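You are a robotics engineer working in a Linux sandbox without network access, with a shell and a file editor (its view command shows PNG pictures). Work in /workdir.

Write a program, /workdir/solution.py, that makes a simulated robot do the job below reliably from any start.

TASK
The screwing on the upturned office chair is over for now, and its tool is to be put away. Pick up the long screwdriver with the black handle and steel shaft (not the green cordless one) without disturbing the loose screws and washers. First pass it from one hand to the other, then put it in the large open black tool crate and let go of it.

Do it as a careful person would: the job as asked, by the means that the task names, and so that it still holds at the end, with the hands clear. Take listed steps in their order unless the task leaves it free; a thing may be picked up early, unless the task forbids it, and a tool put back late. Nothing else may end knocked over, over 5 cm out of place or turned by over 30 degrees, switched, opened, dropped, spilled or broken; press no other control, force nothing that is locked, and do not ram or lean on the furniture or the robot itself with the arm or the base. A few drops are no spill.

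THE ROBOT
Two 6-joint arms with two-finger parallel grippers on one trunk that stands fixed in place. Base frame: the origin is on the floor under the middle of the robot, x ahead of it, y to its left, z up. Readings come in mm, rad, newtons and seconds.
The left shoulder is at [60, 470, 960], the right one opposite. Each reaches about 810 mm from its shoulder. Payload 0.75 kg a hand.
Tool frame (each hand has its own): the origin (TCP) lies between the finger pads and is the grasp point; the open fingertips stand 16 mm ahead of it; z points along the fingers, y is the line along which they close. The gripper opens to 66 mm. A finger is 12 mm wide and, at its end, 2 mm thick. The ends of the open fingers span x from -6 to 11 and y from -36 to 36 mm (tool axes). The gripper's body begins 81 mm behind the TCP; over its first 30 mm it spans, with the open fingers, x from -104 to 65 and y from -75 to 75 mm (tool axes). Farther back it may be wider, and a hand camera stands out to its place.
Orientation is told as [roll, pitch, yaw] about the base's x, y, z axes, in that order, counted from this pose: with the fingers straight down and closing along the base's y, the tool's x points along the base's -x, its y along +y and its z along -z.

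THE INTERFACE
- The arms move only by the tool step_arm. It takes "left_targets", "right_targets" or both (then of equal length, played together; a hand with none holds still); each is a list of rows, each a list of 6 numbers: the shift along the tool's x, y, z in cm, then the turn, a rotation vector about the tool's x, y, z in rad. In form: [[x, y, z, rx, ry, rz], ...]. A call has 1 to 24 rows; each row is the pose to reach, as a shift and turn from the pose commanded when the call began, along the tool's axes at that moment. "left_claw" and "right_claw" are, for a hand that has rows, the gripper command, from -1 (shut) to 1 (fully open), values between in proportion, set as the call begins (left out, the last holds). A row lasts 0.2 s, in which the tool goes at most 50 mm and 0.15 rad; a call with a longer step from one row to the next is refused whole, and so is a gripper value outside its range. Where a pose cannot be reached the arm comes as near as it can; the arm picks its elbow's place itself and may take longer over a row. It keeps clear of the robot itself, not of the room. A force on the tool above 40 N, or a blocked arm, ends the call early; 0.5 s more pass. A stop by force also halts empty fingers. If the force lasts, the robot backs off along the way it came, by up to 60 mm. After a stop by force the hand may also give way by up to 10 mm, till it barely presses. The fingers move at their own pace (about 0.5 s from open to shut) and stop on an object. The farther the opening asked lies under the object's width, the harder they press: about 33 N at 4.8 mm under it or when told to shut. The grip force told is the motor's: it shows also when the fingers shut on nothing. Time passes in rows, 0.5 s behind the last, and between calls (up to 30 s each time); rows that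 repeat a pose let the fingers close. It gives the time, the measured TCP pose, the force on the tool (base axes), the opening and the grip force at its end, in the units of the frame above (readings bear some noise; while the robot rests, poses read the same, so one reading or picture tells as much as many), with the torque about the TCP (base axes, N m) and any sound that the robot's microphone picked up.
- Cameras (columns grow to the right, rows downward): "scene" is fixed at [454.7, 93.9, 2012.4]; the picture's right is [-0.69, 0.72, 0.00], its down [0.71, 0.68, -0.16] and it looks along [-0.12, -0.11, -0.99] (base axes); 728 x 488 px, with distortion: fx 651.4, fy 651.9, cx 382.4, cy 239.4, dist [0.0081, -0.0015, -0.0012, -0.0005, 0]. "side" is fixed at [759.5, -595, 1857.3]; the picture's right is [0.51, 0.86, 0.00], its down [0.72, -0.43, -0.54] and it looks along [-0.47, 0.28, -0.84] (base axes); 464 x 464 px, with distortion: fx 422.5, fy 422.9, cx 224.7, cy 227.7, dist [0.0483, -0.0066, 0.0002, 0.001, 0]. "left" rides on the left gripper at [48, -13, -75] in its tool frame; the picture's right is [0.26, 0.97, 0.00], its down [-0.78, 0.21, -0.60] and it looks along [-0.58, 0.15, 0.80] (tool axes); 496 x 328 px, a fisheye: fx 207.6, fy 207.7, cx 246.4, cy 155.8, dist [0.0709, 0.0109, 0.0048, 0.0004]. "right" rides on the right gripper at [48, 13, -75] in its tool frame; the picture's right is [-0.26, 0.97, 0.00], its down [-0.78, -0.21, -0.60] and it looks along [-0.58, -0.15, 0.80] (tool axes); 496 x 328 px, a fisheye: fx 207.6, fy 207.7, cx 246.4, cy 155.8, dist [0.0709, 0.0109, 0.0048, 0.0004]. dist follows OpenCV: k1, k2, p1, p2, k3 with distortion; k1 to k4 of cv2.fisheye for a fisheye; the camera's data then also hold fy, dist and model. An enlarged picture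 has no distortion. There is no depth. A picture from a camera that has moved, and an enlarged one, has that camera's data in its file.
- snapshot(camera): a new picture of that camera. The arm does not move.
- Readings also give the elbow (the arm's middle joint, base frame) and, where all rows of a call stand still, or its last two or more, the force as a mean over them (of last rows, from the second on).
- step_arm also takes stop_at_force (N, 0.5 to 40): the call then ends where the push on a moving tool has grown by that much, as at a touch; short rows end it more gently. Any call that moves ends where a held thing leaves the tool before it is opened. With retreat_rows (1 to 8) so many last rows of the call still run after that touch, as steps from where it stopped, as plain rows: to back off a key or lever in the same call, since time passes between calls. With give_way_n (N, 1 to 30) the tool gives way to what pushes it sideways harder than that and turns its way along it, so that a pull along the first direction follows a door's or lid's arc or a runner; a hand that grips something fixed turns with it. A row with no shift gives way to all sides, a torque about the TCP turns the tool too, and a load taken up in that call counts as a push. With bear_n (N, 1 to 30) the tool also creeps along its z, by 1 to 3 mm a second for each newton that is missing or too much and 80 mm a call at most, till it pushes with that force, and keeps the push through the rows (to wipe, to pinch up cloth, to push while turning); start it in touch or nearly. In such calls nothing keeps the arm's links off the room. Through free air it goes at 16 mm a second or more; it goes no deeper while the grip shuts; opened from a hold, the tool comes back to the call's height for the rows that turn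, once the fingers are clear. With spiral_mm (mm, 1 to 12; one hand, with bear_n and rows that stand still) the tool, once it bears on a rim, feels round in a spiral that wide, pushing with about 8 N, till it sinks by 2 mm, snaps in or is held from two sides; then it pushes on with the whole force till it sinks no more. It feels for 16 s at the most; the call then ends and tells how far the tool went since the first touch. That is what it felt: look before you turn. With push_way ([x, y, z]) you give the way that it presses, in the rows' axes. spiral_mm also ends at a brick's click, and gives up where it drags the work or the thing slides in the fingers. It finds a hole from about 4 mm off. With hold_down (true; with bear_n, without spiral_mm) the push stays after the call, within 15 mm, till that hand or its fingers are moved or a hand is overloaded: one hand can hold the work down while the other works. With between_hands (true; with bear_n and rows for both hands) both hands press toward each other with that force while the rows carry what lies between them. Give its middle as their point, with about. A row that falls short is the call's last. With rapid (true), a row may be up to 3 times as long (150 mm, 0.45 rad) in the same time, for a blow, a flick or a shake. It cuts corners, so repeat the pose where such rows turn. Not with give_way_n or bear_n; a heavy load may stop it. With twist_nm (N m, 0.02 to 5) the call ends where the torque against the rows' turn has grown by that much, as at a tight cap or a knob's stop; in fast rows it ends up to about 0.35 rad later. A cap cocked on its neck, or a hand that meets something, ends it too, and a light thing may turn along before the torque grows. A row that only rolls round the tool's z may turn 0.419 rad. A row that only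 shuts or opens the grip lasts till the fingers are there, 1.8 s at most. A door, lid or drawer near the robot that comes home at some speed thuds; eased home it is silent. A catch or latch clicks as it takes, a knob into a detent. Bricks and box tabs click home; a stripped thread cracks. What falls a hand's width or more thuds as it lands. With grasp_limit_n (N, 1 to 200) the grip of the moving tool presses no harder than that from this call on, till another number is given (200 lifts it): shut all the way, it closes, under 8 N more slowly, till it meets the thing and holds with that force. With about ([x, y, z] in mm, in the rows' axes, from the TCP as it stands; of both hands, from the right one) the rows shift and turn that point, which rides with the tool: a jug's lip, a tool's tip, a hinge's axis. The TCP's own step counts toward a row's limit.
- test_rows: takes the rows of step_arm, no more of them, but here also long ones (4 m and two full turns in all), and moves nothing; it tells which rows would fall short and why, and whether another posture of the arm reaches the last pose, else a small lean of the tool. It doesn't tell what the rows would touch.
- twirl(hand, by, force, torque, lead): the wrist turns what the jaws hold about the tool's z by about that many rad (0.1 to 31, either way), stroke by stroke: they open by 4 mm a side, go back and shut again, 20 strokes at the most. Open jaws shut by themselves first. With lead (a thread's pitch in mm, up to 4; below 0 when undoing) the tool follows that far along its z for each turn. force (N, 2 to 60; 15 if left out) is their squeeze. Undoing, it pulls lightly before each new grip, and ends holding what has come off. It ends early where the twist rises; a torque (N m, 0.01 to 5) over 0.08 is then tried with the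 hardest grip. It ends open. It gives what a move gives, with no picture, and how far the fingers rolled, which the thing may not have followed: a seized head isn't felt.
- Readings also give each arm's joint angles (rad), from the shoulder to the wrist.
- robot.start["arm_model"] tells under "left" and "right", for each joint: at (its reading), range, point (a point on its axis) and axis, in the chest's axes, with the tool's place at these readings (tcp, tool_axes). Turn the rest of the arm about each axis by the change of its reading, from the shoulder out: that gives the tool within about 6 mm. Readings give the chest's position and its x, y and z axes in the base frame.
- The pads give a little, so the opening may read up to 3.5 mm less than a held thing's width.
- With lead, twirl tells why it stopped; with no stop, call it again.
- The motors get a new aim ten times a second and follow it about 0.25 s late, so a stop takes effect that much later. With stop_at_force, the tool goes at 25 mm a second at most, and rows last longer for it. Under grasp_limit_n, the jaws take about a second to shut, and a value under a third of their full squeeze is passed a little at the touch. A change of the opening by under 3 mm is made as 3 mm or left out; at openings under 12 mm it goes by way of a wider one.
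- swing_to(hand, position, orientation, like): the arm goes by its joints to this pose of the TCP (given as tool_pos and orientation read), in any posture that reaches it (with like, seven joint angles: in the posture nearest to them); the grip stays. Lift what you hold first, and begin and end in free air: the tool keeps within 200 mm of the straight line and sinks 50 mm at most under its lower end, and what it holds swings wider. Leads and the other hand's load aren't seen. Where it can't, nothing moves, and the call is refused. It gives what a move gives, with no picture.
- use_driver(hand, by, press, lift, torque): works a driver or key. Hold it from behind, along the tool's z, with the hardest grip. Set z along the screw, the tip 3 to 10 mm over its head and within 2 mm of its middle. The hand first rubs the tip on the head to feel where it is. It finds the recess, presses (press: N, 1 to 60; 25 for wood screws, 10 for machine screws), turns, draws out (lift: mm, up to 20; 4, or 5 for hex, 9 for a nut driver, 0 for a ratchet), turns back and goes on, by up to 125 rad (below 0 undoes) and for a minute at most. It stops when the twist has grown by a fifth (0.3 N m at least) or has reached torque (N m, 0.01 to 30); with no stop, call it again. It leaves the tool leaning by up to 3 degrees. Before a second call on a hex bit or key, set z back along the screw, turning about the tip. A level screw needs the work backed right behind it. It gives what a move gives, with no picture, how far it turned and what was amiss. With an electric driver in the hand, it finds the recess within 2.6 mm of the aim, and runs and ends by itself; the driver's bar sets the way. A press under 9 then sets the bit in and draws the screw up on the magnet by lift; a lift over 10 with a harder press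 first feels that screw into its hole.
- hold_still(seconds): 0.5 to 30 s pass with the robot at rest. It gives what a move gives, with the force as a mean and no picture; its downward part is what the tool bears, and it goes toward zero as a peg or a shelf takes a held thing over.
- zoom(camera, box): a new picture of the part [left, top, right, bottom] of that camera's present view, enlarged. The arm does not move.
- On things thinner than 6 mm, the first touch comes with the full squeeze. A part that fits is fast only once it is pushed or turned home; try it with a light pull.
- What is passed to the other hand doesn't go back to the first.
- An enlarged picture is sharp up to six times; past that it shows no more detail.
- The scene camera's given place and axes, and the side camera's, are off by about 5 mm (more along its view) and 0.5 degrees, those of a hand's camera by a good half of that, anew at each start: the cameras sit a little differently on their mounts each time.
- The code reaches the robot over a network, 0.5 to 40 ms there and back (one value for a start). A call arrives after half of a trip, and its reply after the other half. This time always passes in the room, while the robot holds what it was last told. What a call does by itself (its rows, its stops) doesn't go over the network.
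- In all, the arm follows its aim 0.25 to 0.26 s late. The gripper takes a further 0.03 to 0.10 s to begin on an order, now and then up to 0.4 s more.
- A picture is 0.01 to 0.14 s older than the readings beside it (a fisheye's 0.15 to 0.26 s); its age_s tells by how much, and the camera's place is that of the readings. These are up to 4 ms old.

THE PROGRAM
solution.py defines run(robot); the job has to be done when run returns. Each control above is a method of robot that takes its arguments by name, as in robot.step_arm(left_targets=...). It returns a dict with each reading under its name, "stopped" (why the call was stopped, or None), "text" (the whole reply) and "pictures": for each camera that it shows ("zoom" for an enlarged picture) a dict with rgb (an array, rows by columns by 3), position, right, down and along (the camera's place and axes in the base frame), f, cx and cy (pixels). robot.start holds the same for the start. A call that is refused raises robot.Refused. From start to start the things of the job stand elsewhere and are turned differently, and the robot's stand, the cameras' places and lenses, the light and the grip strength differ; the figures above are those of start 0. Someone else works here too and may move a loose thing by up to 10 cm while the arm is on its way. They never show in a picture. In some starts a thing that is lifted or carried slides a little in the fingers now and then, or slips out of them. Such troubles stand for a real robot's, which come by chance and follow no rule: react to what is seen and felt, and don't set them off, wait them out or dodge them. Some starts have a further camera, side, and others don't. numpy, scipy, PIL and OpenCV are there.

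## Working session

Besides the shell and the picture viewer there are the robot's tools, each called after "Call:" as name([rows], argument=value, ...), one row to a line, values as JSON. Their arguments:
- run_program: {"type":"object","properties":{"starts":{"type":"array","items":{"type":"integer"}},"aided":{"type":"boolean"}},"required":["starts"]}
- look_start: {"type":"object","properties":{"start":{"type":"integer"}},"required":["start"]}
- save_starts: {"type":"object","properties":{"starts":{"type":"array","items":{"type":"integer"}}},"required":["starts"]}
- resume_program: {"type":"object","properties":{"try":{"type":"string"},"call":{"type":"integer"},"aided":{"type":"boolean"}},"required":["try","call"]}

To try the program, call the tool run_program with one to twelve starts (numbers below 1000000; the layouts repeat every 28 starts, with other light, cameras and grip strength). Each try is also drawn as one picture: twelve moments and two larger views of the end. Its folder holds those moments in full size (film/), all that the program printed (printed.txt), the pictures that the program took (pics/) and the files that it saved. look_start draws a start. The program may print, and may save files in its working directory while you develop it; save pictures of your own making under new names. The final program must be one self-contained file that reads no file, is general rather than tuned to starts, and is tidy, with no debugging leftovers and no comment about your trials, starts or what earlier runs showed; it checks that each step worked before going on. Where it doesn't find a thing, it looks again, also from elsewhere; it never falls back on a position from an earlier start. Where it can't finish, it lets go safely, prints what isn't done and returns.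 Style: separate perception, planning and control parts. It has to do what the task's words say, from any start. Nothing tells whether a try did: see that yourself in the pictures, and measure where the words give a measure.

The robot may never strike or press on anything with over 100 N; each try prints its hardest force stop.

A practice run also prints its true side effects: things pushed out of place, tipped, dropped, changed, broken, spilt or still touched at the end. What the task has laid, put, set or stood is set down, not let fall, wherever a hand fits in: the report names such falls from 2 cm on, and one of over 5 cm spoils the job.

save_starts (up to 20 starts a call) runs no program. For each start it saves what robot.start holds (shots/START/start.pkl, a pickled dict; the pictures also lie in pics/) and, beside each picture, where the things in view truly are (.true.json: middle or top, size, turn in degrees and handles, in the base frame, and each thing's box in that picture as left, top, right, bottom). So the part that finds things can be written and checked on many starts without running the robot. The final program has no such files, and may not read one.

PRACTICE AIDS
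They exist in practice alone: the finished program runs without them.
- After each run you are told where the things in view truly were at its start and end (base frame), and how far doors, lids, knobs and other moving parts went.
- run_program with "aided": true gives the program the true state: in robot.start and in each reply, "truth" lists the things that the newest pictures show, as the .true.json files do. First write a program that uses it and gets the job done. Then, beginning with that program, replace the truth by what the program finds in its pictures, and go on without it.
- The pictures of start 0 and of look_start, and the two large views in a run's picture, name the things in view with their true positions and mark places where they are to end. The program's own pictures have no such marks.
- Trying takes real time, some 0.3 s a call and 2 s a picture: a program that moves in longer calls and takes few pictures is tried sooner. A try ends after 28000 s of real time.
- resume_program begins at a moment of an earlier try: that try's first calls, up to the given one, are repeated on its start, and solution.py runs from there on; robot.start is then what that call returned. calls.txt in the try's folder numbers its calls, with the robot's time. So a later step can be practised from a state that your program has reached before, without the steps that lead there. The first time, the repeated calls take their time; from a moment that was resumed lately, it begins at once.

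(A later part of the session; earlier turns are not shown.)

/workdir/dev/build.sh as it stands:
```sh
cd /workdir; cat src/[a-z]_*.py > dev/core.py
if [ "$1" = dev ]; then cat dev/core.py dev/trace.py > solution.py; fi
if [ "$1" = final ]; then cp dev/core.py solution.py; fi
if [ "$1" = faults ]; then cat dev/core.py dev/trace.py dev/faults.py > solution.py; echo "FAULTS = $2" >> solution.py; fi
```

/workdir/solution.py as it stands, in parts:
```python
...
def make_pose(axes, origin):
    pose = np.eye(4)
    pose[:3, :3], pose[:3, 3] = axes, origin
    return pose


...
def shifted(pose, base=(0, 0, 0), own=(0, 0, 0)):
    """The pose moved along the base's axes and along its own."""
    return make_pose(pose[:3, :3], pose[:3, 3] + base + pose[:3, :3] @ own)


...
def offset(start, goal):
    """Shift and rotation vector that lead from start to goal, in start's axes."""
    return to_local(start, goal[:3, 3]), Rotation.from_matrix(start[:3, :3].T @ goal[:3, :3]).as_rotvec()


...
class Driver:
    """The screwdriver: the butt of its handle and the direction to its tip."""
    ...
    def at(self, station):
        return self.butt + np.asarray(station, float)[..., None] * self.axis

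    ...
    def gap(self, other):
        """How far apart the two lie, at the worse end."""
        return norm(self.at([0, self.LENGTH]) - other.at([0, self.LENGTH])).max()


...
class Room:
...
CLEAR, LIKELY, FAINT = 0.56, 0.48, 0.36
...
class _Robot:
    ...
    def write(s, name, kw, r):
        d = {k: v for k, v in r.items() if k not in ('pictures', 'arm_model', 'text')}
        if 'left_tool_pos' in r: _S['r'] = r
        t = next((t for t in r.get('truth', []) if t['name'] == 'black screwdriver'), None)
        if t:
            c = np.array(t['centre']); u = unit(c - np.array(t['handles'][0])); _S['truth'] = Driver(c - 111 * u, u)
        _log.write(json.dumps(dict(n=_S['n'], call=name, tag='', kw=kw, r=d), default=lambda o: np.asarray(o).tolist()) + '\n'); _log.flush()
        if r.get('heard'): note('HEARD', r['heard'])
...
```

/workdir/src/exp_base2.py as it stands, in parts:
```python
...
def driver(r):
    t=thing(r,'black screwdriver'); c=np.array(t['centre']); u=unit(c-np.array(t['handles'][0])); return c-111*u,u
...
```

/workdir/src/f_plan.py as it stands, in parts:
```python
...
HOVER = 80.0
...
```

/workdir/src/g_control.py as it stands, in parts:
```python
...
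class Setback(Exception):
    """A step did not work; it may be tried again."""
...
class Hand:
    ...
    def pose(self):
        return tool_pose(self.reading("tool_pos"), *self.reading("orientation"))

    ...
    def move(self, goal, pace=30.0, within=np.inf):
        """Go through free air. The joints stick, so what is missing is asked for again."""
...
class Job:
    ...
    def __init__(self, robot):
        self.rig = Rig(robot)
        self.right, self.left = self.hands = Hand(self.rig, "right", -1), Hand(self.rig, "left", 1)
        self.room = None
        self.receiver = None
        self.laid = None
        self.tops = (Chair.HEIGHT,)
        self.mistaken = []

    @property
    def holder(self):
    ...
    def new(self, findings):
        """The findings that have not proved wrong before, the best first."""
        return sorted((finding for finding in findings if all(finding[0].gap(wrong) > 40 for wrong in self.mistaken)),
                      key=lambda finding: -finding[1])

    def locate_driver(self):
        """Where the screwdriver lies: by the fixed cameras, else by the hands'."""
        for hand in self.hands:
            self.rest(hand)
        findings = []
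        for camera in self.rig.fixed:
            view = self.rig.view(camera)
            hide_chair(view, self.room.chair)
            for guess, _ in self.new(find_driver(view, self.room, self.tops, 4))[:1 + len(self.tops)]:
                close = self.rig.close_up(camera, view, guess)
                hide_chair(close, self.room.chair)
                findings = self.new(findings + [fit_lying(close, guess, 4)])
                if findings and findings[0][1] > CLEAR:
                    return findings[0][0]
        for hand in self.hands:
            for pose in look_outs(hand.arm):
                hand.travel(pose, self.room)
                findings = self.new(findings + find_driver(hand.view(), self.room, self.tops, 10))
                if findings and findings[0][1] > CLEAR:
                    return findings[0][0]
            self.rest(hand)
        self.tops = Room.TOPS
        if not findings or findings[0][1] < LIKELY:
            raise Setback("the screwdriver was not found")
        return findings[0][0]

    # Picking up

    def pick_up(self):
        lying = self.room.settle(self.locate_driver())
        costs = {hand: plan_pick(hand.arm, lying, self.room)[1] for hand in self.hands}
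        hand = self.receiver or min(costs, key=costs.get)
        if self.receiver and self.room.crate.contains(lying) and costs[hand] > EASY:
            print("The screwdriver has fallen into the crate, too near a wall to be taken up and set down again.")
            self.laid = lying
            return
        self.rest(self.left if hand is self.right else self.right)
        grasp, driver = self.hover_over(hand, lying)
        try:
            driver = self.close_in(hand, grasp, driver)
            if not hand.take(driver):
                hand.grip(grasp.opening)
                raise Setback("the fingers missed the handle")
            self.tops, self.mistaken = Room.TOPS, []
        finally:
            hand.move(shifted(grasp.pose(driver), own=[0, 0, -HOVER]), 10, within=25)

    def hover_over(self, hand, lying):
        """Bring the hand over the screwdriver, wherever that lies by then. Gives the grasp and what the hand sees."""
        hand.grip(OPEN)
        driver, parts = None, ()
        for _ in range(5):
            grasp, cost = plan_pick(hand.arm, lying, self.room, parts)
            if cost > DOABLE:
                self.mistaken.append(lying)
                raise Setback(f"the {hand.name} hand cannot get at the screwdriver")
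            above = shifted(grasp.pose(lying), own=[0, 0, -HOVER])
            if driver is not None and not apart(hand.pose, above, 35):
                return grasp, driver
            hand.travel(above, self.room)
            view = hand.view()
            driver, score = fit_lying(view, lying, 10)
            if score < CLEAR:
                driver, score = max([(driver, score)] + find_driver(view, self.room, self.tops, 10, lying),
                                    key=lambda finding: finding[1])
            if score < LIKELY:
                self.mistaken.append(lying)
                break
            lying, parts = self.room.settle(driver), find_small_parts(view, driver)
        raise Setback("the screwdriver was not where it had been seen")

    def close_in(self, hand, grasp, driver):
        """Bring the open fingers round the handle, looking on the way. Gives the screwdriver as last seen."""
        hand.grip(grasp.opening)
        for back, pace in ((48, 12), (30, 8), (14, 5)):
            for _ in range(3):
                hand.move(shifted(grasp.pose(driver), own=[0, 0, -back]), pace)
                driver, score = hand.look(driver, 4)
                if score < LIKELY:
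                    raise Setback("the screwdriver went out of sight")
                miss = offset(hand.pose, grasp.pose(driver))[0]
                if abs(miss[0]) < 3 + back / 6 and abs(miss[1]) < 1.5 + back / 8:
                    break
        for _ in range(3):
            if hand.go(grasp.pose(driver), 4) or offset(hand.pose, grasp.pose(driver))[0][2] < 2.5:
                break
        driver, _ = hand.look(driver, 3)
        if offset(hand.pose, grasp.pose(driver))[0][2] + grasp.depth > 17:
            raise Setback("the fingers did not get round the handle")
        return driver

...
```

```bash
cd /workdir && cat src/c_view.py src/d_see_driver.py src/e_search.py
```

```text
# ---------------------------------------------------------------------------------------------
# Perception
# ---------------------------------------------------------------------------------------------

# Scores of a fitted screwdriver.
CLEAR, LIKELY, FAINT = 0.56, 0.48, 0.36


def blur(image, sigma):
    return cv2.GaussianBlur(image, (0, 0), sigma) if sigma else image


class View:
    """A picture with its camera, and how well it supports the edges of a shape."""

    def __init__(self, picture):
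        self.rgb = np.asarray(picture["rgb"], np.uint8)
        self.eye = np.array(picture["position"], float)
        self.axes = unit([picture["right"], picture["down"], picture["along"]])
        self.focal = np.array([picture["f"], picture.get("fy", picture["f"])], float)
        self.centre = np.array([picture["cx"], picture["cy"]], float)
        self.fisheye = picture.get("model") == "fisheye"
        self.dist = np.array(picture.get("dist", np.zeros(5)), float)
        self.size = np.array(self.rgb.shape[1::-1])
        self.log = np.log(self.rgb.astype(np.float32) + 20)
        self.usable = np.ones(self.rgb.shape[:2], np.uint8)
        if self.fisheye:
            columns, rows = np.meshgrid(*map(np.arange, self.size))
            self.usable[np.hypot(columns - self.size[0] / 2, rows - self.size[1] / 2) > 0.47 * self.size[0]] = 0
        self._edges = {}

    def project(self, points):
        return self._pixels((points - self.eye) @ self.axes.T)

    def _pixels(self, local):
        x, y, z = np.moveaxis(local, -1, 0)
        k = self.dist
        if self.fisheye:
            aside = np.hypot(x, y) + 1e-9
            angle = np.arctan2(aside, z)
            a2 = angle * angle
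            scale = angle * (1 + a2 * (k[0] + a2 * (k[1] + a2 * (k[2] + a2 * k[3])))) / aside
            u, v = x * scale, y * scale
        else:
            depth = np.maximum(z, 1.0)
            u, v = np.clip(x / depth, -2, 2), np.clip(y / depth, -2, 2)
            r2 = u * u + v * v
            scale = 1 + r2 * (k[0] + r2 * (k[1] + r2 * k[4]))
            u, v = (u * scale + 2 * k[2] * u * v + k[3] * (r2 + 2 * u * u),
                    v * scale + 2 * k[3] * u * v + k[2] * (r2 + 2 * v * v))
        return np.stack([u, v], -1) * self.focal + self.centre

    @staticmethod
    def _look_up(image, pixels):
        flat = np.asarray(pixels, np.float32).reshape(-1, pixels.shape[-2], 2)
        values = cv2.remap(image, flat, None, cv2.INTER_LINEAR, borderMode=cv2.BORDER_CONSTANT)
        return values.reshape(pixels.shape[:-1] + image.shape[2:])

    def sample(self, image, points):
        return self._look_up(image, self.project(points))

    def shows(self, pixels):
        return self._look_up(self.usable, pixels) > 0

    def hide(self, corners):
        """Leave out the part of the picture that a convex body covers."""
        pixels = np.clip(self.project(corners), -4000, 4000)
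        cv2.fillConvexPoly(self.usable, cv2.convexHull(np.round(pixels).astype(np.int32)), 0)
        self._edges.clear()

    def edges(self, spread):
        if spread not in self._edges:
            self._edges[spread] = (blur(self.edges(0), spread) * np.sqrt(1 + spread ** 2 / 2) if spread
                                   else edge_field(self.log, self.usable) * self.usable[..., None])
        return self._edges[spread]

    def contour(self, points, normals):
        """An outline's pixels and its normals in the picture, from points with normals square to the sight."""
        local, across = (points - self.eye) @ self.axes.T, normals @ self.axes.T
        flat = across[..., :2]
        if self.fisheye:
            flat = flat - (across[..., 2] / (norm(local) + local[..., 2]))[..., None] * local[..., :2]
        return self._pixels(local), unit(flat)

    def support(self, pixels, normals, spread, brighter=0.0):
        """About -1 to 1: is there an edge at each pixel, square to its normal?

        brighter: the weight given to the picture getting brighter the way that the normal points.
        """
        field = self._look_up(self.edges(spread), pixels)
        a, b = normals[..., 0], normals[..., 1]
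        return (field[..., 0] * (a * a - b * b) + field[..., 1] * 2 * a * b
                + brighter * (field[..., 2] * a + field[..., 3] * b)) / (1 + np.abs(brighter))


def edge_field(image, usable):
    """Edges as vectors at twice their normal's angle, and the grey slope: about 1 long whatever the contrast."""
    grey = image.mean(2, keepdims=True)
    channels = np.concatenate([blur(grey, 0.7)[..., None], 0.6 * blur(image - grey, 1.0)], 2)
    gx, gy = (cv2.Scharr(channels, -1, *order, scale=1 / 32) for order in ((1, 0), (0, 1)))
    xx, yy, xy = (gx * gx).sum(2), (gy * gy).sum(2), (gx * gy).sum(2)
    energy = xx + yy
    floor = 3 * np.median(energy[usable > 0] if usable.any() else energy) + 0.01 ** 2
    level = 0.5 * energy + blur(energy, 2.0) + floor
    root = np.sqrt(level)
    return np.stack([(xx - yy) / level, 2 * xy / level, gx[..., 0] / root, gy[..., 0] / root], -1)


def fit(view, contour, sigma, spreads, brighter=0.0, bare=0, seeds=6000, climbers=160):
    """The parameters at which a shape fits the view best, and its score. Each lies within about its sigma of zero.

    contour(parameters) gives the shape's pixels and normals; the last bare of them lie beside it, where
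    no edge belongs. Many guesses climb on their own over ever sharper edges, in steps that move the
    shape by about the width of these edges.
    """
    rng, count = np.random.default_rng(0), len(sigma)
    pixels, normals = contour(np.vstack([np.zeros(count), 0.02 * np.diag(sigma)]))
    slopes = dot(pixels[1:] - pixels[0], normals[0]) * view.shows(pixels[0]) / 0.02
    stiffness, directions = np.linalg.eigh(slopes @ slopes.T / slopes.shape[1])
    edged = pixels.shape[1] - bare

    def merit(guesses, spread):
        support = view.support(*contour(guesses * sigma), spread, brighter)
        stray = 0.0 if spread else 0.6 * support[:, edged:].sum(1)
        return (support[:, :edged].sum(1) - stray) / edged - 0.004 * dot(guesses, guesses)

    pool = np.vstack([np.zeros(count), rng.normal(size=(seeds, count))])
    pool = pool[np.argsort(-merit(pool, spreads[0]))[:climbers]]
    for spread in (*spreads, spreads[-1]):
        scores = merit(pool, spread)
        stride = directions / np.sqrt(stiffness / (1 + spread ** 2) + 2)
        for _ in range(30):
            trial = pool + (rng.normal(size=pool.shape) * rng.uniform(0.1, 0.7, (len(pool), 1))) @ stride.T
            trial_scores = merit(trial, spread)
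            better = trial_scores > scores
            pool[better], scores[better] = trial[better], trial_scores[better]
        if spread == spreads[-1]:
            pool = np.repeat(pool[np.argsort(-scores)[:climbers // 8]], 4, 0)
    pixels, normals = contour(pool[:1] * sigma)
    support, shown = view.support(pixels, normals, spreads[-1], brighter), view.shows(pixels)
    return pool[0] * sigma, float(support[0, :edged].mean() / max(shown[0, :edged].mean(), 0.75))


def finger_corners(width, side):
    """Corners of the hull round one finger, in the tool's frame."""
    corners = np.array([[-6, 0, 16], [11, 0, 16], [-6, 3, 16], [11, 3, 16], [-17, 0, -62], [20, 0, -62],
                        [-17, 34, -40], [20, 34, -40], [-17, 36, -75], [20, 36, -75], [-17, 0, -85], [20, 0, -85]])
    return (corners + [0, width / 2, 0]) * [1, side, 1]


def hide_fingers(view, pose, width):
    for side in (-1, 1):
        view.hide(to_base(pose, finger_corners(width + 3, side)))


class Outline:
    """The outline that screwdrivers show to a camera: both flanks and the two round ends of the handle."""
    FLANK = np.r_[np.arange(14.0, 109, 4.5), 121.0, np.arange(128.0, 214, 6.0), 218.5, 220.5]
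    STATIONS = np.tile(FLANK, 2)
    SIDES = np.repeat([1.0, -1.0], len(FLANK))
    RADII = Driver.radius(STATIONS)
    SLOPES = (Driver.radius(STATIONS + 1) - Driver.radius(STATIONS - 1)) / 2
    # Each end as a ball: its station, its radius, the way that it faces, and the angles used of its rim.
    ENDS = ((15.7, 15.7, -1, np.linspace(-1.3, 1.3, 13)), (106.0, 14.6, 1, np.array([-1.1, -0.8, -0.5, 0.5, 0.8, 1.1])))
    ON_HANDLE = np.r_[STATIONS < Driver.HANDLE, np.ones(len(ENDS[0][3]) + len(ENDS[1][3]), bool)]
    BRIGHTER_OUTSIDE = np.where(ON_HANDLE, 0.45, -0.15)

    @classmethod
    def trace(cls, eye, butt, axis, girth=1.0):
        """Points and outward normals for n screwdrivers. The handle has flats, so its girth varies."""
        butt, axis, girth = butt[:, None], axis[:, None], np.reshape(girth, (-1, 1))
        ahead = dot(eye - butt, axis)
        aside = eye - butt - ahead[..., None] * axis
        toward = unit(aside)
        across = np.cross(axis, toward)
        radii = cls.RADII * np.where(cls.STATIONS < Driver.HANDLE, girth, 1.0)
        cos = np.clip((radii + cls.SLOPES * (ahead - cls.STATIONS)) / norm(aside), -1, 1)
        radial = cos[..., None] * toward + (cls.SIDES * np.sqrt(1 - cos ** 2))[..., None] * across
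        points = [butt + cls.STATIONS[:, None] * axis + radii[..., None] * radial]
        normals = [radial - cls.SLOPES[:, None] * axis]
        for station, radius, facing, angles in cls.ENDS:
            size = (radius * girth)[..., None]
            middle = butt + (station + facing * (radius - size)) * axis
            sight = unit(eye - middle)
            outward = np.cross(across, sight)
            outward *= facing * np.sign(dot(outward, axis))[..., None]
            sin = np.minimum(size / norm(eye - middle)[..., None], 1)
            rim = np.cos(angles)[:, None] * outward + np.sin(angles)[:, None] * across
            normals.append(sin * sight + np.sqrt(1 - sin ** 2) * rim)
            points.append(middle + size * normals[-1])
        return np.concatenate(points, 1), np.concatenate(normals, 1)

    @classmethod
    def in_sight(cls, eye, driver):
        """Which of the points the screwdriver's own handle leaves open to the camera."""
        points = cls.trace(eye, driver.butt[None], driver.axis[None])[0][0]
        stations = np.arange(16.0, 107, 6)
        gaps = distance_to_segment(driver.at(stations)[:, None], eye, points)
        return (gaps > Driver.radius(stations)[:, None] - 1.6).all(0)


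def fit_driver(view, guess, axes, shift, swing, **effort):
    """The screwdriver near a guess, and how well it fits.

    shift and swing: how far the guess may be off along the axes, and about them in degrees.
    """
    pivot = Driver.HANDLE / 2
    seen = Outline.in_sight(view.eye, guess)
    flank = np.flatnonzero(seen[:len(Outline.STATIONS)] & (Outline.STATIONS < Driver.HANDLE))

    def place(parameters):
        axis = Rotation.from_rotvec(parameters[:, 3:6] @ axes.T).apply(guess.axis)
        return guess.at(pivot) + parameters[:, :3] @ axes.T - pivot * axis, axis

    def contour(parameters):
        points, normals = Outline.trace(view.eye, *place(parameters), 1 + parameters[:, 6])
        beside = points[:, flank] + 4 * normals[:, flank]
        return view.contour(np.hstack([points[:, seen], beside]), np.hstack([normals[:, seen], normals[:, flank]]))

    best, score = fit(view, contour, np.r_[shift, np.multiply(swing, DEG), 0.025], (2.5, 1.2, 0),
                      np.r_[Outline.BRIGHTER_OUTSIDE[seen], np.zeros(len(flank))], len(flank), **effort)
    butt, axis = place(best[None])
    return Driver(butt[0], axis[0]), score


def fit_wire(view, thing, shift, swing, **effort):
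    """The crate or chair near a guess, and how well it fits. shift and swing go by the base's axes."""
    def place(parameters):
        axes = Rotation.from_rotvec(parameters[:, 3:]).as_matrix() @ thing.pose[:3, :3]
        return axes, thing.pose[:3, 3] + parameters[:, :3]

    def contour(parameters):
        axes, origins = place(parameters)
        points = thing.WIRE[:, :3] @ axes.swapaxes(1, 2) + origins[:, None]
        return view.contour(points, np.cross(thing.WIRE[:, 3:] @ axes.swapaxes(1, 2), points - view.eye))

    best, score = fit(view, contour, np.r_[shift, np.multiply(swing, DEG)], (2.5, 1.2), **effort)
    axes, origins = place(best[None])
    return replace(thing, pose=make_pose(axes[0], origins[0])), score


def search_level(view, height, allowed, outline, turns, grain, count):
    """Poses on a level plane at which a flat outline fits the view best.

    allowed(points) tells where its origin may lie. A row of the outline holds a point, the normal
    there, the weight of an edge, and the weight of getting brighter along the normal.
    """
    places = np.stack(np.meshgrid(np.arange(100, 1000, 10), np.arange(-700, 700, 10), [height]), -1)[:, :, 0]
    places = places[allowed(places) & view.shows(view.project(places))]
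    if len(places) < 20:
        return []
    radius = int(norm(outline[:, :2]).max() / grain) + 2
    xs, ys = (np.arange(low - (radius + 1) * grain, high + (radius + 1) * grain, grain)
              for low, high in zip(places.min(0)[:2], places.max(0)[:2]))
    grid = np.stack(np.meshgrid(xs, ys, [height]), -1)[:, :, 0]
    shown = cv2.erode(view.sample(view.usable, grid), np.ones((3, 3), np.uint8))
    field = blur(edge_field(view.sample(view.log, grid), shown) * shown[..., None], grain / 4.5).astype(np.float32)
    inner = grid[radius:-radius, radius:-radius]
    best, best_turn = np.full(inner.shape[:2], -1e9, np.float32), np.zeros(inner.shape[:2])
    for yaw in turns:
        axes = turn(yaw * UP)[:2, :2]
        columns, rows = (np.round(outline[:, :2] @ axes.T / grain).astype(int) + radius).T
        (a, b), (edge, brighter) = (outline[:, 2:4] @ axes.T).T, outline[:, 4:].T
        template = np.zeros((2 * radius + 1, 2 * radius + 1, 4), np.float32)
        np.add.at(template, (rows, columns),
                  np.stack([edge * (a * a - b * b), edge * 2 * a * b, brighter * a, brighter * b], -1))
        scores = cv2.matchTemplate(field, template, cv2.TM_CCORR)
        best_turn[scores > best] = yaw
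        best = np.maximum(best, scores)
    best[~allowed(inner)] = -1e9
    poses = []
    for _ in range(count):
        row, column = np.unravel_index(best.argmax(), best.shape)
        poses.append(make_pose(turn(best_turn[row, column] * UP), inner[row, column]))
        cv2.circle(best, (int(column), int(row)), round(30 / grain), -1e9, -1)
    return poses


def find_furniture(views, kind):
    """The crate or the chair as all the views together show it, and how well."""
    points, ways = kind.OUTLINE[:, :2], kind.OUTLINE[:, 3:]
    outline = np.hstack([points, np.cross(ways, UP)[:, :2], np.tile([1, 0], (len(points), 1))])
    best, best_score = None, 0.0
    for view in views:
        for pose in search_level(view, kind.HEIGHT, lambda places: places[..., 0] > kind.NEAREST, outline,
                                 kind.TURNS, 4.0, 4):
            fits = [fit_wire(other, kind(pose), [15, 15, 6], [0, 0, 3], seeds=600, climbers=24) for other in views]
            weights = np.array([max(score, 0.01) for _, score in fits]) ** 2
            if weights.sum() > best_score ** 2:
                origin, way = (np.average([thing.pose[:3, k] for thing, _ in fits], 0, weights) for k in (3, 0))
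                best = kind(make_pose(turn(np.arctan2(way[1], way[0]) * UP), origin * LEVEL + kind.HEIGHT * UP))
                best_score = weights.sum() ** 0.5
    return best, best_score


def search_driver(view, top, allowed, count=4):
    """Guesses at a screwdriver on a level top: a dark handle and a bright shaft."""
    middle = 14.0
    model = Driver.lying(-middle * UP, heading(0.0), Driver.HANDLE / 2)
    points, normals = (part[0, :, :2] for part in Outline.trace(1e4 * UP, model.butt[None], model.axis[None]))
    normals, handle = unit(normals), Outline.ON_HANDLE[:, None]
    outline = np.hstack([points + ~handle * normals, normals, np.where(handle, [0.3, 1], [0.3, -1])])
    return [model.moved(pose)
            for pose in search_level(view, top + middle, allowed, outline, np.arange(0, 360, 2.5) * DEG, 2.5, count)]


def hide_chair(view, chair):
    """Leave out what the chair's column and legs cover."""
    ball = unit([corner for corner in itertools.product((-1, 0, 1), repeat=3) if any(corner)])
    for ends, radius in chair.rods():
        view.hide((ends[:, None] + radius * ball).reshape(-1, 3))


def fit_lying(view, guess, doubt, **effort):
    """Fit a screwdriver that rests on something, up to about doubt mm from the guess."""
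    return fit_driver(view, guess, np.eye(3), [doubt + 2, doubt + 2, doubt], [0.4 * doubt, 0.4 * doubt, 2 + 0.3 * doubt],
                      **effort)


def find_driver(view, room, tops, doubt, near=None):
    """Screwdrivers that the view seems to show on tops of these heights, each with its score."""
    findings = []
    for top in tops:
        def allowed(places, height=top):
            close = True if near is None else norm((places - near.at(Driver.HANDLE / 2)) * LEVEL) < 160
            return (room.top(places) == height) & close

        findings += [fit_lying(view, guess, doubt, seeds=1000, climbers=40)
                     for guess in search_driver(view, top, allowed)]
    return findings


def find_small_parts(view, driver):
    """Places of small bright things, such as screws and washers, that lie round the screwdriver's handle."""
    span = np.arange(-120.0, 120.0)
    grid = driver.at(Driver.HANDLE / 2) + np.stack(np.meshgrid(span, span, [-12]), -1)[:, :, 0]
    shine = cv2.morphologyEx(view.sample(view.log.mean(2), grid), cv2.MORPH_TOPHAT, np.ones((25, 25), np.uint8))
    shown = cv2.erode(view.sample(view.usable, grid), np.ones((5, 5), np.uint8)) > 0
    marks = (shine > 0.6) & shown & (distance_to_segment(grid, *driver.at([0, Driver.LENGTH])) > 24)
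    marks = cv2.morphologyEx(marks.astype(np.uint8), cv2.MORPH_OPEN, np.ones((3, 3), np.uint8))
    return grid[::3, ::3][marks[::3, ::3] > 0]
```

```bash
cd /workdir && cat src/f_plan.py; cat dev/faults.py; cat dev/trace.py
```

```text
# ---------------------------------------------------------------------------------------------
# Planning
# ---------------------------------------------------------------------------------------------

OPEN = 66.0
HOVER = 80.0
TRAVEL_HEIGHT = Crate.HEIGHT + 80
LANE = PLATFORM_EDGE + 130
# Costs of a grasp.
EASY, DOABLE = 14.0, 45.0


@dataclass(frozen=True)
class Grasp:
    """How a hand stands on the screwdriver.

    facing is 1 with the hand's camera on the butt's side, else -1. roll turns the hand about the
    screwdriver from straight above it, pitch leans it along it, and depth is how far the
    screwdriver's axis lies ahead of the grasp point.
    """
    station: float
    facing: float = 1.0
    roll: float = 0.0
    pitch: float = 0.0
    depth: float = 4.0
    opening: float = OPEN

    @classmethod
    def of(cls, held):
        """From the screwdriver in the tool's frame."""
        station = -held.butt[0] / held.axis[0]
        return cls(station, -np.sign(held.axis[0]), 0.0, np.arctan(held.axis[2] / held.axis[0]), held.at(station)[2])

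    def pose(self, driver):
        x = -self.facing * driver.axis
        z = unit(x[2] * x - UP)
        axes = np.column_stack([x, np.cross(z, x), z]) @ Rotation.from_euler("XY", [self.roll, self.pitch]).as_matrix()
        return make_pose(axes, driver.at(self.station) - self.depth * axes[:, 2])


def hand_balls(opening, held=None):
    """Balls (middle and radius, with some room to spare) round a hand and what it holds, in the tool's frame."""
    finger = np.array([[-6, 3, 16, 1], [11, 3, 16, 1], [2, 5, -3, 11], [2, 12, -22, 17], [2, 17, -42, 24],
                       [2, 18, -65, 26]]) + [0, opening / 2, 0, 0]
    body = [[0, y, -103, 32] for y in (-52, -18, 18, 52)] + [[48, 0, -92, 32], [-45, 0, -110, 34],
                                                            [-85, 0, -112, 44], [0, 0, -150, 50]]
    balls = [finger, finger * [1, -1, 1, 1], body]
    if held is not None:
        stations = np.linspace(12, Driver.LENGTH, 9)
        balls.append(np.column_stack([held.at(stations), Driver.radius(stations)]))
    return np.vstack(balls)


class Arm:
    """What an arm can reach, and how near it comes to the room."""
    LINK, WRIST, EASY_REACH = 303.0, 200.0, 575.0

    def __init__(self, side, chest):
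        self.side = side
        self.shoulder = np.asarray(chest) + [60, side * 470, 0]
        self.rest = tool_pose([LANE - 30, side * 440, TABLE + 260])

    def joints(self, poses):
        """Where the elbow and the wrist are."""
        wrist = poses[:, :3, 3] - self.WRIST * poses[:, :3, 2]
        reach = wrist - self.shoulder
        upward = unit(np.cross(reach, np.cross(UP, reach)))
        rise = np.sqrt(np.maximum(self.LINK ** 2 - dot(reach, reach) / 4, 0))
        return self.shoulder + reach / 2 + rise[:, None] * upward, wrist

    def strain(self, poses):
        """By about how many mm the poses lie beyond what the arm does with ease."""
        elbow, wrist = self.joints(poses)
        forearm, y, z = unit(wrist - elbow), poses[:, :3, 1], poses[:, :3, 2]
        lateral, hinge = unit(np.cross(UP, wrist - self.shoulder)), unit(np.cross(forearm, z))
        roll, bend, twist = (np.arccos(np.clip(dot(a, b), -1, 1)) for a, b in ((lateral, hinge), (forearm, z), (hinge, y)))
        span = norm(wrist - self.shoulder)
        return np.maximum([span - self.EASY_REACH, 230 - span, 100 * (roll - 2.3), 100 * (bend - 2.05),
                           100 * (0.3 - bend), 100 * (twist - 2.7)], 0).sum(0)

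    def overlap(self, poses, balls, room, margin=0.0):
        """How deep the hand's balls or the arm's links reach into the room's things."""
        elbow, wrist = self.joints(poses)
        links = np.stack([wrist + share * (elbow - wrist) for share in np.linspace(0, 1, 6)]
                         + [(2 * elbow + self.shoulder) / 3], 1)
        tcp = poses[:, None, :3, 3]
        hand = balls[..., :3] @ poses[:, :3, :3].swapaxes(1, 2) + tcp
        depth = np.maximum((balls[..., 3] - room.distance(hand, tcp)).max(1), (55 - room.distance(links, tcp)).max(1))
        return np.maximum(depth + margin, 0)


def plan_route(arm, start, goal, balls, room):
    """Poses to go through in straight lines: up, across, if need be by the free lane near the robot, and down."""
    def raised(pose):
        return shifted(pose, max(TRAVEL_HEIGHT - pose[2, 3], 0) * UP)

    def drawn_in(pose):
        outward = (pose[:3, 3] - arm.shoulder) * LEVEL
        return shifted(pose, -outward * max(pose[0, 3] - LANE, 0) / max(outward[0], 1))

    def cost(route):
        poses = np.array([between(a, b, share) for a, b in zip(route, route[1:]) for share in np.linspace(0, 1, 10)])
        return (arm.overlap(poses, balls, room, 20).max() + arm.strain(poses).max()
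                + 0.02 * norm(np.diff(poses[:, :3, 3], axis=0)).sum() + len(route))

    first, last = raised(start), raised(goal)
    near, far = drawn_in(first), drawn_in(last)
    upright = make_pose(FINGERS_DOWN, (near[:3, 3] + far[:3, 3]) / 2)
    route = min(([first, *via, last] for via in ([], [near], [far], [near, far], [near, upright, far])), key=cost)
    route = [start, *route, goal]
    return [b for a, b in zip(route[:-2], route[1:-1]) if apart(a, b) and apart(b, goal)] + [goal]


def apart(a, b, by=15.0):
    shift, rotation = offset(a, b)
    return max(norm(shift), 100 * norm(rotation)) > by


def plan_pick(arm, driver, room, parts=()):
    """The easiest grasp on the lying screwdriver that spares the small parts, and its cost."""
    grasps, costs = [], []
    for (station, dislike), facing, roll, pitch, play in itertools.product(
            ((Driver.BELLY, 0), (24, 3), (44, 3), (Driver.WAIST, 5)), (1, -1),
            np.arange(-32, 33, 4) * DEG, np.arange(-30, 31, 10) * DEG, (15, 10, 7, 5)):
        grasp = Grasp(station, facing, roll, pitch, 0.0, min(2 * (Driver.radius(station) + play), OPEN))
        pose = grasp.pose(driver)
        tips = to_base(pose, [[x, side * grasp.opening / 2, 16] for x in (-6, 11) for side in (-1, 1)])
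        depth = max((room.top(pose[:3, 3]) + 1.5 - tips[:, 2].min()) / -pose[2, 2], 2.0)
        clearance = distance_to_segment(parts * LEVEL, *(tips[:2] + tips[2:]) / 2 * LEVEL).min() if len(parts) else OPEN
        grasps.append(replace(grasp, depth=depth))
        costs.append(dislike + 2 * (1 - facing) + 6 * abs(roll) + 12 * abs(pitch) + 0.3 * (15 - play)
                     + 0.5 * max(depth - 6, 0) + 5 * max(depth - 12, 0) + max(20 - clearance, 0))
    poses = np.array([grasp.pose(driver) for grasp in grasps])
    balls = np.array([hand_balls(grasp.opening) for grasp in grasps])
    for back in (0, HOVER / 2, HOVER):
        along = poses @ make_pose(np.eye(3), [0, 0, -back])
        costs += 0.2 * arm.strain(along) + 2 * arm.overlap(along, balls, room)
    best = np.argmin(costs)
    return grasps[best], costs[best]


def plan_pass(giver, held):
    """Where the giver holds the screwdriver out, and how the other hand takes it.

    The hands meet in front of the robot, each from its own side, one on the handle's belly and one on its waist.
    """
    hold = replace(Grasp.of(held), roll=giver.side * 70 * DEG)
    station = (max(Driver.WAIST, hold.station + 36) if hold.station < Driver.HANDLE / 2
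               else min(Driver.BELLY, hold.station - 36))
    axis = hold.facing * heading(0.0)
    offered = Driver([LANE + 45, 0, TRAVEL_HEIGHT + 25] - Driver.HANDLE / 2 * axis, axis)
    return hold.pose(offered), Grasp(station, hold.facing, -hold.roll, depth=6.0)


def plan_laying(arm, held, room):
    """The hand's pose when the screwdriver lies lengthwise on the crate's floor, and the cost."""
    poses, costs = [], []
    for way, along, roll in itertools.product((1, -1), np.arange(-60, 61, 20), np.arange(-20, 21, 5) * DEG):
        driver = Driver.lying(np.array([along, 0, -Crate.DEPTH]), way * heading(0.0), Driver.LENGTH / 2)
        poses.append(replace(Grasp.of(held), roll=roll).pose(driver.moved(room.crate.pose)))
        costs.append(0.05 * abs(along) + 20 * abs(roll) + 2 * norm(offset(arm.rest, poses[-1])[1]))
    for height in (15, 80, 160):
        above = np.array([shifted(pose, height * UP) for pose in poses])
        costs += 0.4 * arm.strain(above) + arm.overlap(above, hand_balls(46, held), room)
    best = np.argmin(costs)
    return poses[best], costs[best]


def look_outs(arm):
    """Poses from which the hand's camera shows the seat and the table."""
    return [tool_pose([LANE, arm.side * y, TABLE + 250], pitch=pitch * DEG)
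            for y, pitch in ((330, -30), (130, -30), (130, 0), (330, 0))]


# ---- development only: made-up troubles ----
_rng = None; _F = dict(kind=None, armed=False)
def _true_things(robot):
    out = {}
    for cam in ('scene', 'side', 'right'):
        for t in robot.snapshot(camera=cam).get('truth', []):
            out[(t['name'], tuple(np.round(np.array(t['centre']) / 5)))] = t
    return list(out.values())
def _drop(robot, hand, kw):
    rows = kw[hand + '_targets']; k = max(1, int(len(rows) * _rng.uniform(0.25, 0.9)))
    robot.step_arm(**{hand + '_targets': rows[:k]})
    r = robot.step_arm(**{hand + '_targets': [[0] * 6] * 2, hand + '_claw': 0.6})
    note('FAULT drop at', r[hand + '_tool_pos'])
    r = dict(robot.step_arm(**{hand + '_targets': [[0] * 6] * 3, hand + '_claw': -1})); r['stopped'] = 'the held thing left the tool'
    robot.snapshot(camera='scene'); robot.snapshot(camera='side'); note('FAULT now', _d(_S['truth']))
    return r
def _slide(robot, hand, kw):
    robot.step_arm(**{hand + '_targets': [[0] * 6] * 3, hand + '_claw': -1, 'grasp_limit_n': _F['n']})
    r = robot.step_arm(**kw)
    r2 = robot.step_arm(**{hand + '_targets': [[0] * 6] * 3, hand + '_claw': -1, 'grasp_limit_n': 200})
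    note('FAULT slide', r[hand + '_width'], r[hand + '_grasp_force'], _d(_S['truth']))
    return r2
class _Faulty:
    def __init__(s, robot, job): s.r = robot; s.job = job; s.start = robot.start; s.Refused = robot.Refused
    def __getattr__(s, name): return getattr(s.r, name)
    def step_arm(s, **kw):
        h = s.job.holder
        if h and _F['kind'] in ('drop', 'slide') and h.name == _F['hand'] and h.name + '_targets' in kw and 'bear_n' not in kw and np.abs(kw[h.name + '_targets']).max() > 4:
            _F['count'] -= 1
            if _F['count'] == 0:
                return (_drop if _F['kind'] == 'drop' else _slide)(s.r, h.name, kw)
        return s.r.step_arm(**kw)
def _relocate(robot):
    job = Job(robot); job.survey(); old = job.room.settle(job.locate_driver()); job.pick_up(); hand = job.holder
    things = [np.array(t['centre']) for t in _true_things(robot) if t['name'] != 'black screwdriver' and 820 < t['centre'][2] < 835]
    for _ in range(5000):
        new = Driver.lying(old.at(111) * LEVEL + 825 * UP + _rng.uniform(50, 100) * heading(_rng.uniform(0, 6.28)), turn(_rng.uniform(-.5, .5) * UP) @ old.axis, 111)
        P = new.at(np.linspace(0, 222, 12))
        pose = Grasp.of(hand.held).pose(new)
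        if (job.room.chair.beyond_edge(P).max() < -15 and min(norm(P - t).min() for t in things) > 45 and hand.arm.overlap(shifted(pose, 5 * UP)[None], hand_balls(50), job.room)[0] < 2
                and min((distance_to_segment(P, *e) - r).min() for e, r in job.room.chair.rods()) > 20 and hand.arm.strain(pose[None])[0] < 10
                and not any(cv2.pointPolygonTest(np.array(Chair.PLATE, np.float32), tuple(map(float, p[:2])), True) > -15 for p in to_local(job.room.chair.pose, P))): break
    hand.move(shifted(pose, 70 * UP), within=8); hand.move(shifted(pose, 25 * UP), 10, within=10); hand.sink(800); hand.let_go(56)
    hand.move(shifted(pose, 90 * UP), 10, within=25); hand.grip(OPEN); job.rest(hand)
    robot.snapshot(camera='scene'); note('FAULT relocated', _d(old), '->', _d(_S['truth']))
    robot.start = dict(job.rig.readings, pictures=robot.start['pictures'])
    return old
def run(robot):
    global _rng
    robot = _Robot(robot); seed = int(abs(sum(robot.start['right_tool_pos']) + sum(robot.start['left_wrist_force'])) * 10)
    if robot.start['time_s'] > 1: robot.start = dict(robot.start, pictures=dict(scene=0, side=0))
    _rng = np.random.default_rng(seed); _F.update(FAULTS[_rng.integers(len(FAULTS))]); print('FAULT', _F)
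    old = _relocate(robot) if _F['kind'] == 'move' else None
    init = Job.__init__
    def new_init(job, r):
        init(job, _Faulty(r, job))
        if _F['kind'] == 'resume': job.tops = Room.TOPS
        if _F.get('noside'): job.rig.fixed = ['scene']
        if old is not None:
            locate = job.locate_driver
            def stale():
                job.locate_driver = locate
                return old
            job.locate_driver = stale
    Job.__init__ = new_init
    _run(robot)


# ---- development only ----
import json, time as _time, builtins as _b
np.set_printoptions(suppress=True, linewidth=200, precision=1)
_trace = open('trace.txt', 'w'); _log = open('log.jsonl', 'w'); _S = dict(n=0, r=None, truth=None, pic=0, t0=_time.process_time())
def note(*a): _b.print('%3d' % _S['n'], *a, file=_trace, flush=True)
def print(*a): _b.print(*a); note('PRINT', *a)
class _Robot:
    def __init__(s, robot):
        s.r = robot; s.start = robot.start; s.Refused = robot.Refused; s.write('start', {}, robot.start)
    def write(s, name, kw, r):
        d = {k: v for k, v in r.items() if k not in ('pictures', 'arm_model', 'text')}
        if 'left_tool_pos' in r: _S['r'] = r
        t = next((t for t in r.get('truth', []) if t['name'] == 'black screwdriver'), None)
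        if t:
            c = np.array(t['centre']); u = unit(c - np.array(t['handles'][0])); _S['truth'] = Driver(c - 111 * u, u)
        _log.write(json.dumps(dict(n=_S['n'], call=name, tag='', kw=kw, r=d), default=lambda o: np.asarray(o).tolist()) + '\n'); _log.flush()
        if r.get('heard'): note('HEARD', r['heard'])
    def __getattr__(s, name):
        def call(**kw):
            _S['n'] += 1; r = getattr(s.r, name)(**kw); s.write(name, kw, r); return r
        return call
def _wrap(owner, name, after):
    old = getattr(owner, name) if not isinstance(owner, dict) else owner[name]
    def new(*a, **k):
        r = old(*a, **k); after(r, *a, **k); return r
    if isinstance(owner, dict): owner[name] = new
    else: setattr(owner, name, new)
def _d(d): return '%s az %.0f el %.0f' % (np.round(d.at(59)), np.degrees(np.arctan2(d.axis[1], d.axis[0])), np.degrees(np.arcsin(d.axis[2])))
def _g(g): return 's%.0f f%d roll %.0f pitch %.0f depth %.1f open %.0f' % (g.station, g.facing, g.roll / DEG, g.pitch / DEG, g.depth, g.opening)
def _draw(view, pixels, text):
    im = np.clip((view.rgb[:, :, ::-1] / 255.) ** .75 * 255, 0, 255).astype(np.uint8).copy()
    for p in pixels: cv2.circle(im, tuple(np.clip(np.round(p), -999, 9999).astype(int).tolist()), 1, (0, 255, 0), -1)
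    cv2.putText(im, text, (5, 18), 0, .6, (0, 255, 255), 2); _S['pic'] += 1
    cv2.imwrite('fit_%03d_%02d.jpg' % (_S['n'], _S['pic']), im)
def _fit(r, view, guess, *a, **k):
    d, sc = r
    if k: return
    extra = ''
    if view.fisheye:
        h = min(('left', 'right'), key=lambda h: norm(np.array(_S['r'][h + '_tool_pos']) - view.eye))
        l = d.seen_from(tool_pose(_S['r'][h + '_tool_pos'], *_S['r'][h + '_orientation'])); g = Grasp.of(l)
        extra = '%s s%.0f y%.1f z%.1f yaw %.0f pitch %.0f' % (h, g.station, *l.at(g.station)[1:], np.degrees(l.axis[1]), g.pitch / DEG)
    note('   fit %.2f' % sc, _d(d), extra, '| moved %.0f' % d.gap(guess), '| true ' + _d(_S['truth']) if _S['truth'] else '')
    _draw(view, view.project(Outline.trace(view.eye, d.butt[None], d.axis[None])[0][0]), '%d %.2f' % (_S['n'], sc))
def _wire(r, view, thing, *a, **k):
    if k: return
    note('   wire %.2f' % r[1], *offset(thing.pose, r[0].pose)[:1], offset(thing.pose, r[0].pose)[1] / DEG)
    _draw(view, view.project(to_base(r[0].pose, thing.WIRE[:, :3])), '%d %.2f' % (_S['n'], r[1]))
_G = globals()
_wrap(_G, 'fit_driver', _fit); _wrap(_G, 'fit_wire', _wire)
_wrap(_G, 'find_driver', lambda r, *a, **k: note('   found', ' | '.join('%.2f %s' % (s, _d(d)) for d, s in sorted(r, key=lambda f: -f[1])[:3])))
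_wrap(_G, 'find_furniture', lambda r, v, kind: note('   %s %.2f' % (kind.__name__, r[1]), *([] if r[0] is None else [r[0].pose[:2, 3], '%.0f' % np.degrees(np.arctan2(*r[0].pose[1::-1, 0]))])))
_wrap(_G, 'plan_pick', lambda r, arm, d, *a, **k: note('   plan_pick', arm.side, _d(d), _g(r[0]), 'cost %.0f' % r[1]))
_wrap(_G, 'plan_laying', lambda r, *a, **k: note('   plan_laying', r[0][:3, 3], 'cost %.0f' % r[1]))
_wrap(Hand, 'go', lambda r, h, goal, *a, **k: note(h.name, 'to', np.round(goal[:3, 3]), 'err', h.pose[:3, 3] - goal[:3, 3], '%.0fdeg' % (norm(offset(h.pose, goal)[1]) / DEG), 'F', np.round(h.reading('wrist_force')), 'w', h.width, (r or '')[:60]))
_wrap(Hand, 'grip', lambda r, h, w: note(h.name, 'grip', round(w), '->', h.width, h.reading('grasp_force'), 'F', np.round(h.reading('wrist_force'))))
for _name in ('survey', 'pick_up', 'pass_over', 'lay_down'):
    _wrap(Job, _name, lambda r, j, _name=_name: note('==== done', _name, 'time', _S['r']['time_s']))
_run = run
def run(robot): _run(_Robot(robot))
```

```bash
cd /workdir && python - <<'EOF'
import re
p='src/f_plan.py'; s=open(p).read()
s=s.replace('''        return make_pose(axes, driver.at(self.station) - self.depth * axes[:, 2])
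''','''        return make_pose(axes, driver.at(self.station) - self.depth * axes[:, 2])

    def way_in(self, back):
        """A point on the way to the grasp, in its frame, from which the hand's camera shows most of the handle."""
        under_camera = self.station if self.facing > 0 else Driver.HANDLE - self.station
        return np.array([max(under_camera - 40, 0) / HOVER, 0, -1]) * back

    def before(self, driver, back):
        return shifted(self.pose(driver), own=self.way_in(back))
''')
s=s.replace('''        along = poses @ make_pose(np.eye(3), [0, 0, -back])
''','''        along = np.array([shifted(pose, own=grasp.way_in(back)) for grasp, pose in zip(grasps, poses)])
''')
open(p,'w').write(s)
p='src/g_control.py'; s=open(p).read()
s=s.replace('''        self.mistaken = []

    @property''','''        self.tried = []

    @property''')
s=s.replace('''        """The findings that have not proved wrong before, the best first."""
        return sorted((finding for finding in findings if all(finding[0].gap(wrong) > 40 for wrong in self.mistaken)),
                      key=lambda finding: -finding[1])
''','''        """The findings, the best first, without doubtful ones that have been tried before."""
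        return sorted(((driver, score) for driver, score in findings
                       if score > CLEAR or all(driver.gap(other) > 40 for other in self.tried)),
                      key=lambda finding: -finding[1])
''')
s=s.replace('''        if not findings or findings[0][1] < LIKELY:
            raise Setback("the screwdriver was not found")
        return findings[0][0]
''','''        if not findings or findings[0][1] < LIKELY:
            self.tried = []
            raise Setback("the screwdriver was not found")
        self.tried.append(findings[0][0])
        return findings[0][0]
''')
s=s.replace("self.tops, self.mistaken = Room.TOPS, []","self.tops, self.tried = Room.TOPS, []")
s=s.replace('''                self.mistaken.append(lying)
                raise Setback(f"the {hand.name} hand cannot''','''                raise Setback(f"the {hand.name} hand cannot''')
s=s.replace('''                self.mistaken.append(lying)
                break
''','''                break
''')
s=s.replace("above = shifted(grasp.pose(lying), own=[0, 0, -HOVER])","above = grasp.before(lying, HOVER)")
s=s.replace("hand.move(shifted(grasp.pose(driver), own=[0, 0, -HOVER]), 10, within=25)","hand.move(grasp.before(driver, HOVER), 10, within=25)")
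s=s.replace("hand.move(shifted(grasp.pose(driver), own=[0, 0, -back]), pace)","hand.move(grasp.before(driver, back), pace)")
s=s.replace('''                miss = offset(hand.pose, grasp.pose(driver))[0]
''','''                miss = offset(hand.pose, grasp.before(driver, back))[0]
''')
open(p,'w').write(s)
EOF
grep -n mistaken src/*.py; sh dev/build.sh faults "[dict(kind='resume')]"; python -c "import ast;ast.parse(open('/workdir/solution.py').read())"; ls runs | tail -5; cat dev/sumr.py
```

```text
012_start30
012_start31
012_start32
012_start33
013_start31
import sys,glob,re
for run in sys.argv[1:]:
    t=open(run+'/trace.txt').read().splitlines()
    f=[l for l in t if ' fit ' in l]
    print(run[5:], 'fits', ' '.join(re.search(r'fit (\S+)',l)[1][-2:]+('L' if ' left ' in l else 'R' if ' right ' in l else 'z') for l in f), '|', ' ; '.join(l.strip()[:110] for l in t if 'FAULT' in l or 'Setback' in l or 'HEARD' in l or 'stopped in' in l))
```

Call:
resume_program(try="012_start31", call=58, aided=true)

```text
start 31: the program ran to its end; ended at 550 s after 146 calls; force stops 0; side effects: screwdriver was dropped, not set down; black screwdriver was let fall 9 cm into its place; picture: runs/014_start31/film.png
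truly, at the start (base frame, mm): black screwdriver middle [593.0, -320.0, 838.0], turned -147.0 degrees; open tool crate middle [303.0, 84.0, 800.0], turned 90.0 degrees; front right castor socket middle [496.0, -349.0, 1230.0], turned to 0.0 degrees (shut 0.0, open 360.0); castor middle [496.0, -365.0, 1269.0], turned -90.0 degrees; wheels of the front right castor middle [496.0, -367.0, 1282.0], turned to -0.0 degrees (shut 0.0, open 360.0); castor middle [547.0, -4.0, 1269.0], turned -90.0 degrees; wheels of the front left castor middle [547.0, -6.0, 1282.0], turned to -0.0 degrees (shut 0.0, open 360.0); cross-head screw middle [658.0, -10.0, 815.0], turned -90.0 degrees; scrap of clear wrapping film middle [516.0, -375.0, 830.0], its own corners [[496.0, -338.0, 825.0], [486.0, -407.0, 825.0], [535.0, -409.0, 825.0], [544.0, -351.0, 825.0]], 87% lying open; long cross-head screw middle [606.0, -158.0, 829.0], turned -37.0 degrees; cross-head screw middle [604.0, -181.0, 829.0], turned -62.0 degrees; cross-head screw middle [615.0, -187.0, 829.0], turned -78.0 degrees; washer middle [619.0, -199.0, 826.0], turned -90.0 degrees
truly, at the end (base frame, mm): black screwdriver middle [376.0, 62.0, 769.0], turned -18.0 degrees; open tool crate middle [303.0, 84.0, 800.0], turned 90.0 degrees; scrap of clear wrapping film middle [516.0, -375.0, 830.0], its own corners [[496.0, -338.0, 825.0], [486.0, -407.0, 825.0], [535.0, -409.0, 825.0], [544.0, -351.0, 825.0]], 87% lying open; cross-head screw middle [463.0, 450.0, 758.0], turned -82.0 degrees; cross-head screw middle [463.0, 492.0, 758.0], turned -114.0 degrees; cross-head screw middle [468.0, 474.0, 758.0], turned -126.0 degrees; cross-head screw middle [474.0, 424.0, 758.0], turned 174.0 degrees; red screw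 tray middle [480.0, 460.0, 762.0], turned -90.0 degrees; cross-head screw middle [492.0, 468.0, 758.0], turned 140.0 degrees; cross-head screw middle [501.0, 427.0, 758.0], turned -54.0 degrees; washer middle [468.0, 579.0, 755.0], turned -90.0 degrees; cross-head screw middle [565.0, -415.0, 815.0], turned -90.0 degrees; castor middle [496.0, -365.0, 1268.0], turned -90.0 degrees; wheels of the front right castor middle [496.0, -367.0, 1282.0], turned to 0.0 degrees (shut 0.0, open 360.0); washer middle [463.0, 606.0, 755.0], turned -90.0 degrees; washer middle [492.0, 578.0, 755.0], turned -90.0 degrees
truly, parts that move: front right castor socket turns from 0 (shut) to 360 (open) degrees: 0 at the start, 0 to 0 on the way, 0 at the end; wheels of the front right castor turns from 0 (shut) to 360 (open) degrees: -0 at the start, -0 to -0 on the way, 0 at the end; wheels of the front left castor turns from 0 (shut) to 360 (open) degrees: -0 at the start, -0 to -0 on the way, -0 at the end; driver bit turns from 0 (shut) to 360 (open) degrees: 0 at the start, 0 to 0 on the way, 0 at the end
FAULT {'kind': 'resume', 'armed': False}
Setback: the screwdriver went out of sight.
Setback: the screwdriver went out of sight.
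Setback: the screwdriver went out of sight.
Setback: the screwdriver went out of sight.
Setback: the screwdriver went out of sight.
Setback: the screwdriver went out of sight.
Setback: the screwdriver went out of sight.
Setback: the screwdriver went out of sight.
Setback: the screwdriver went out of sight.
Setback: the screwdriver went out of sight.
Not done: the screwdriver was not passed to the other hand and seen to lie in the crate.
```

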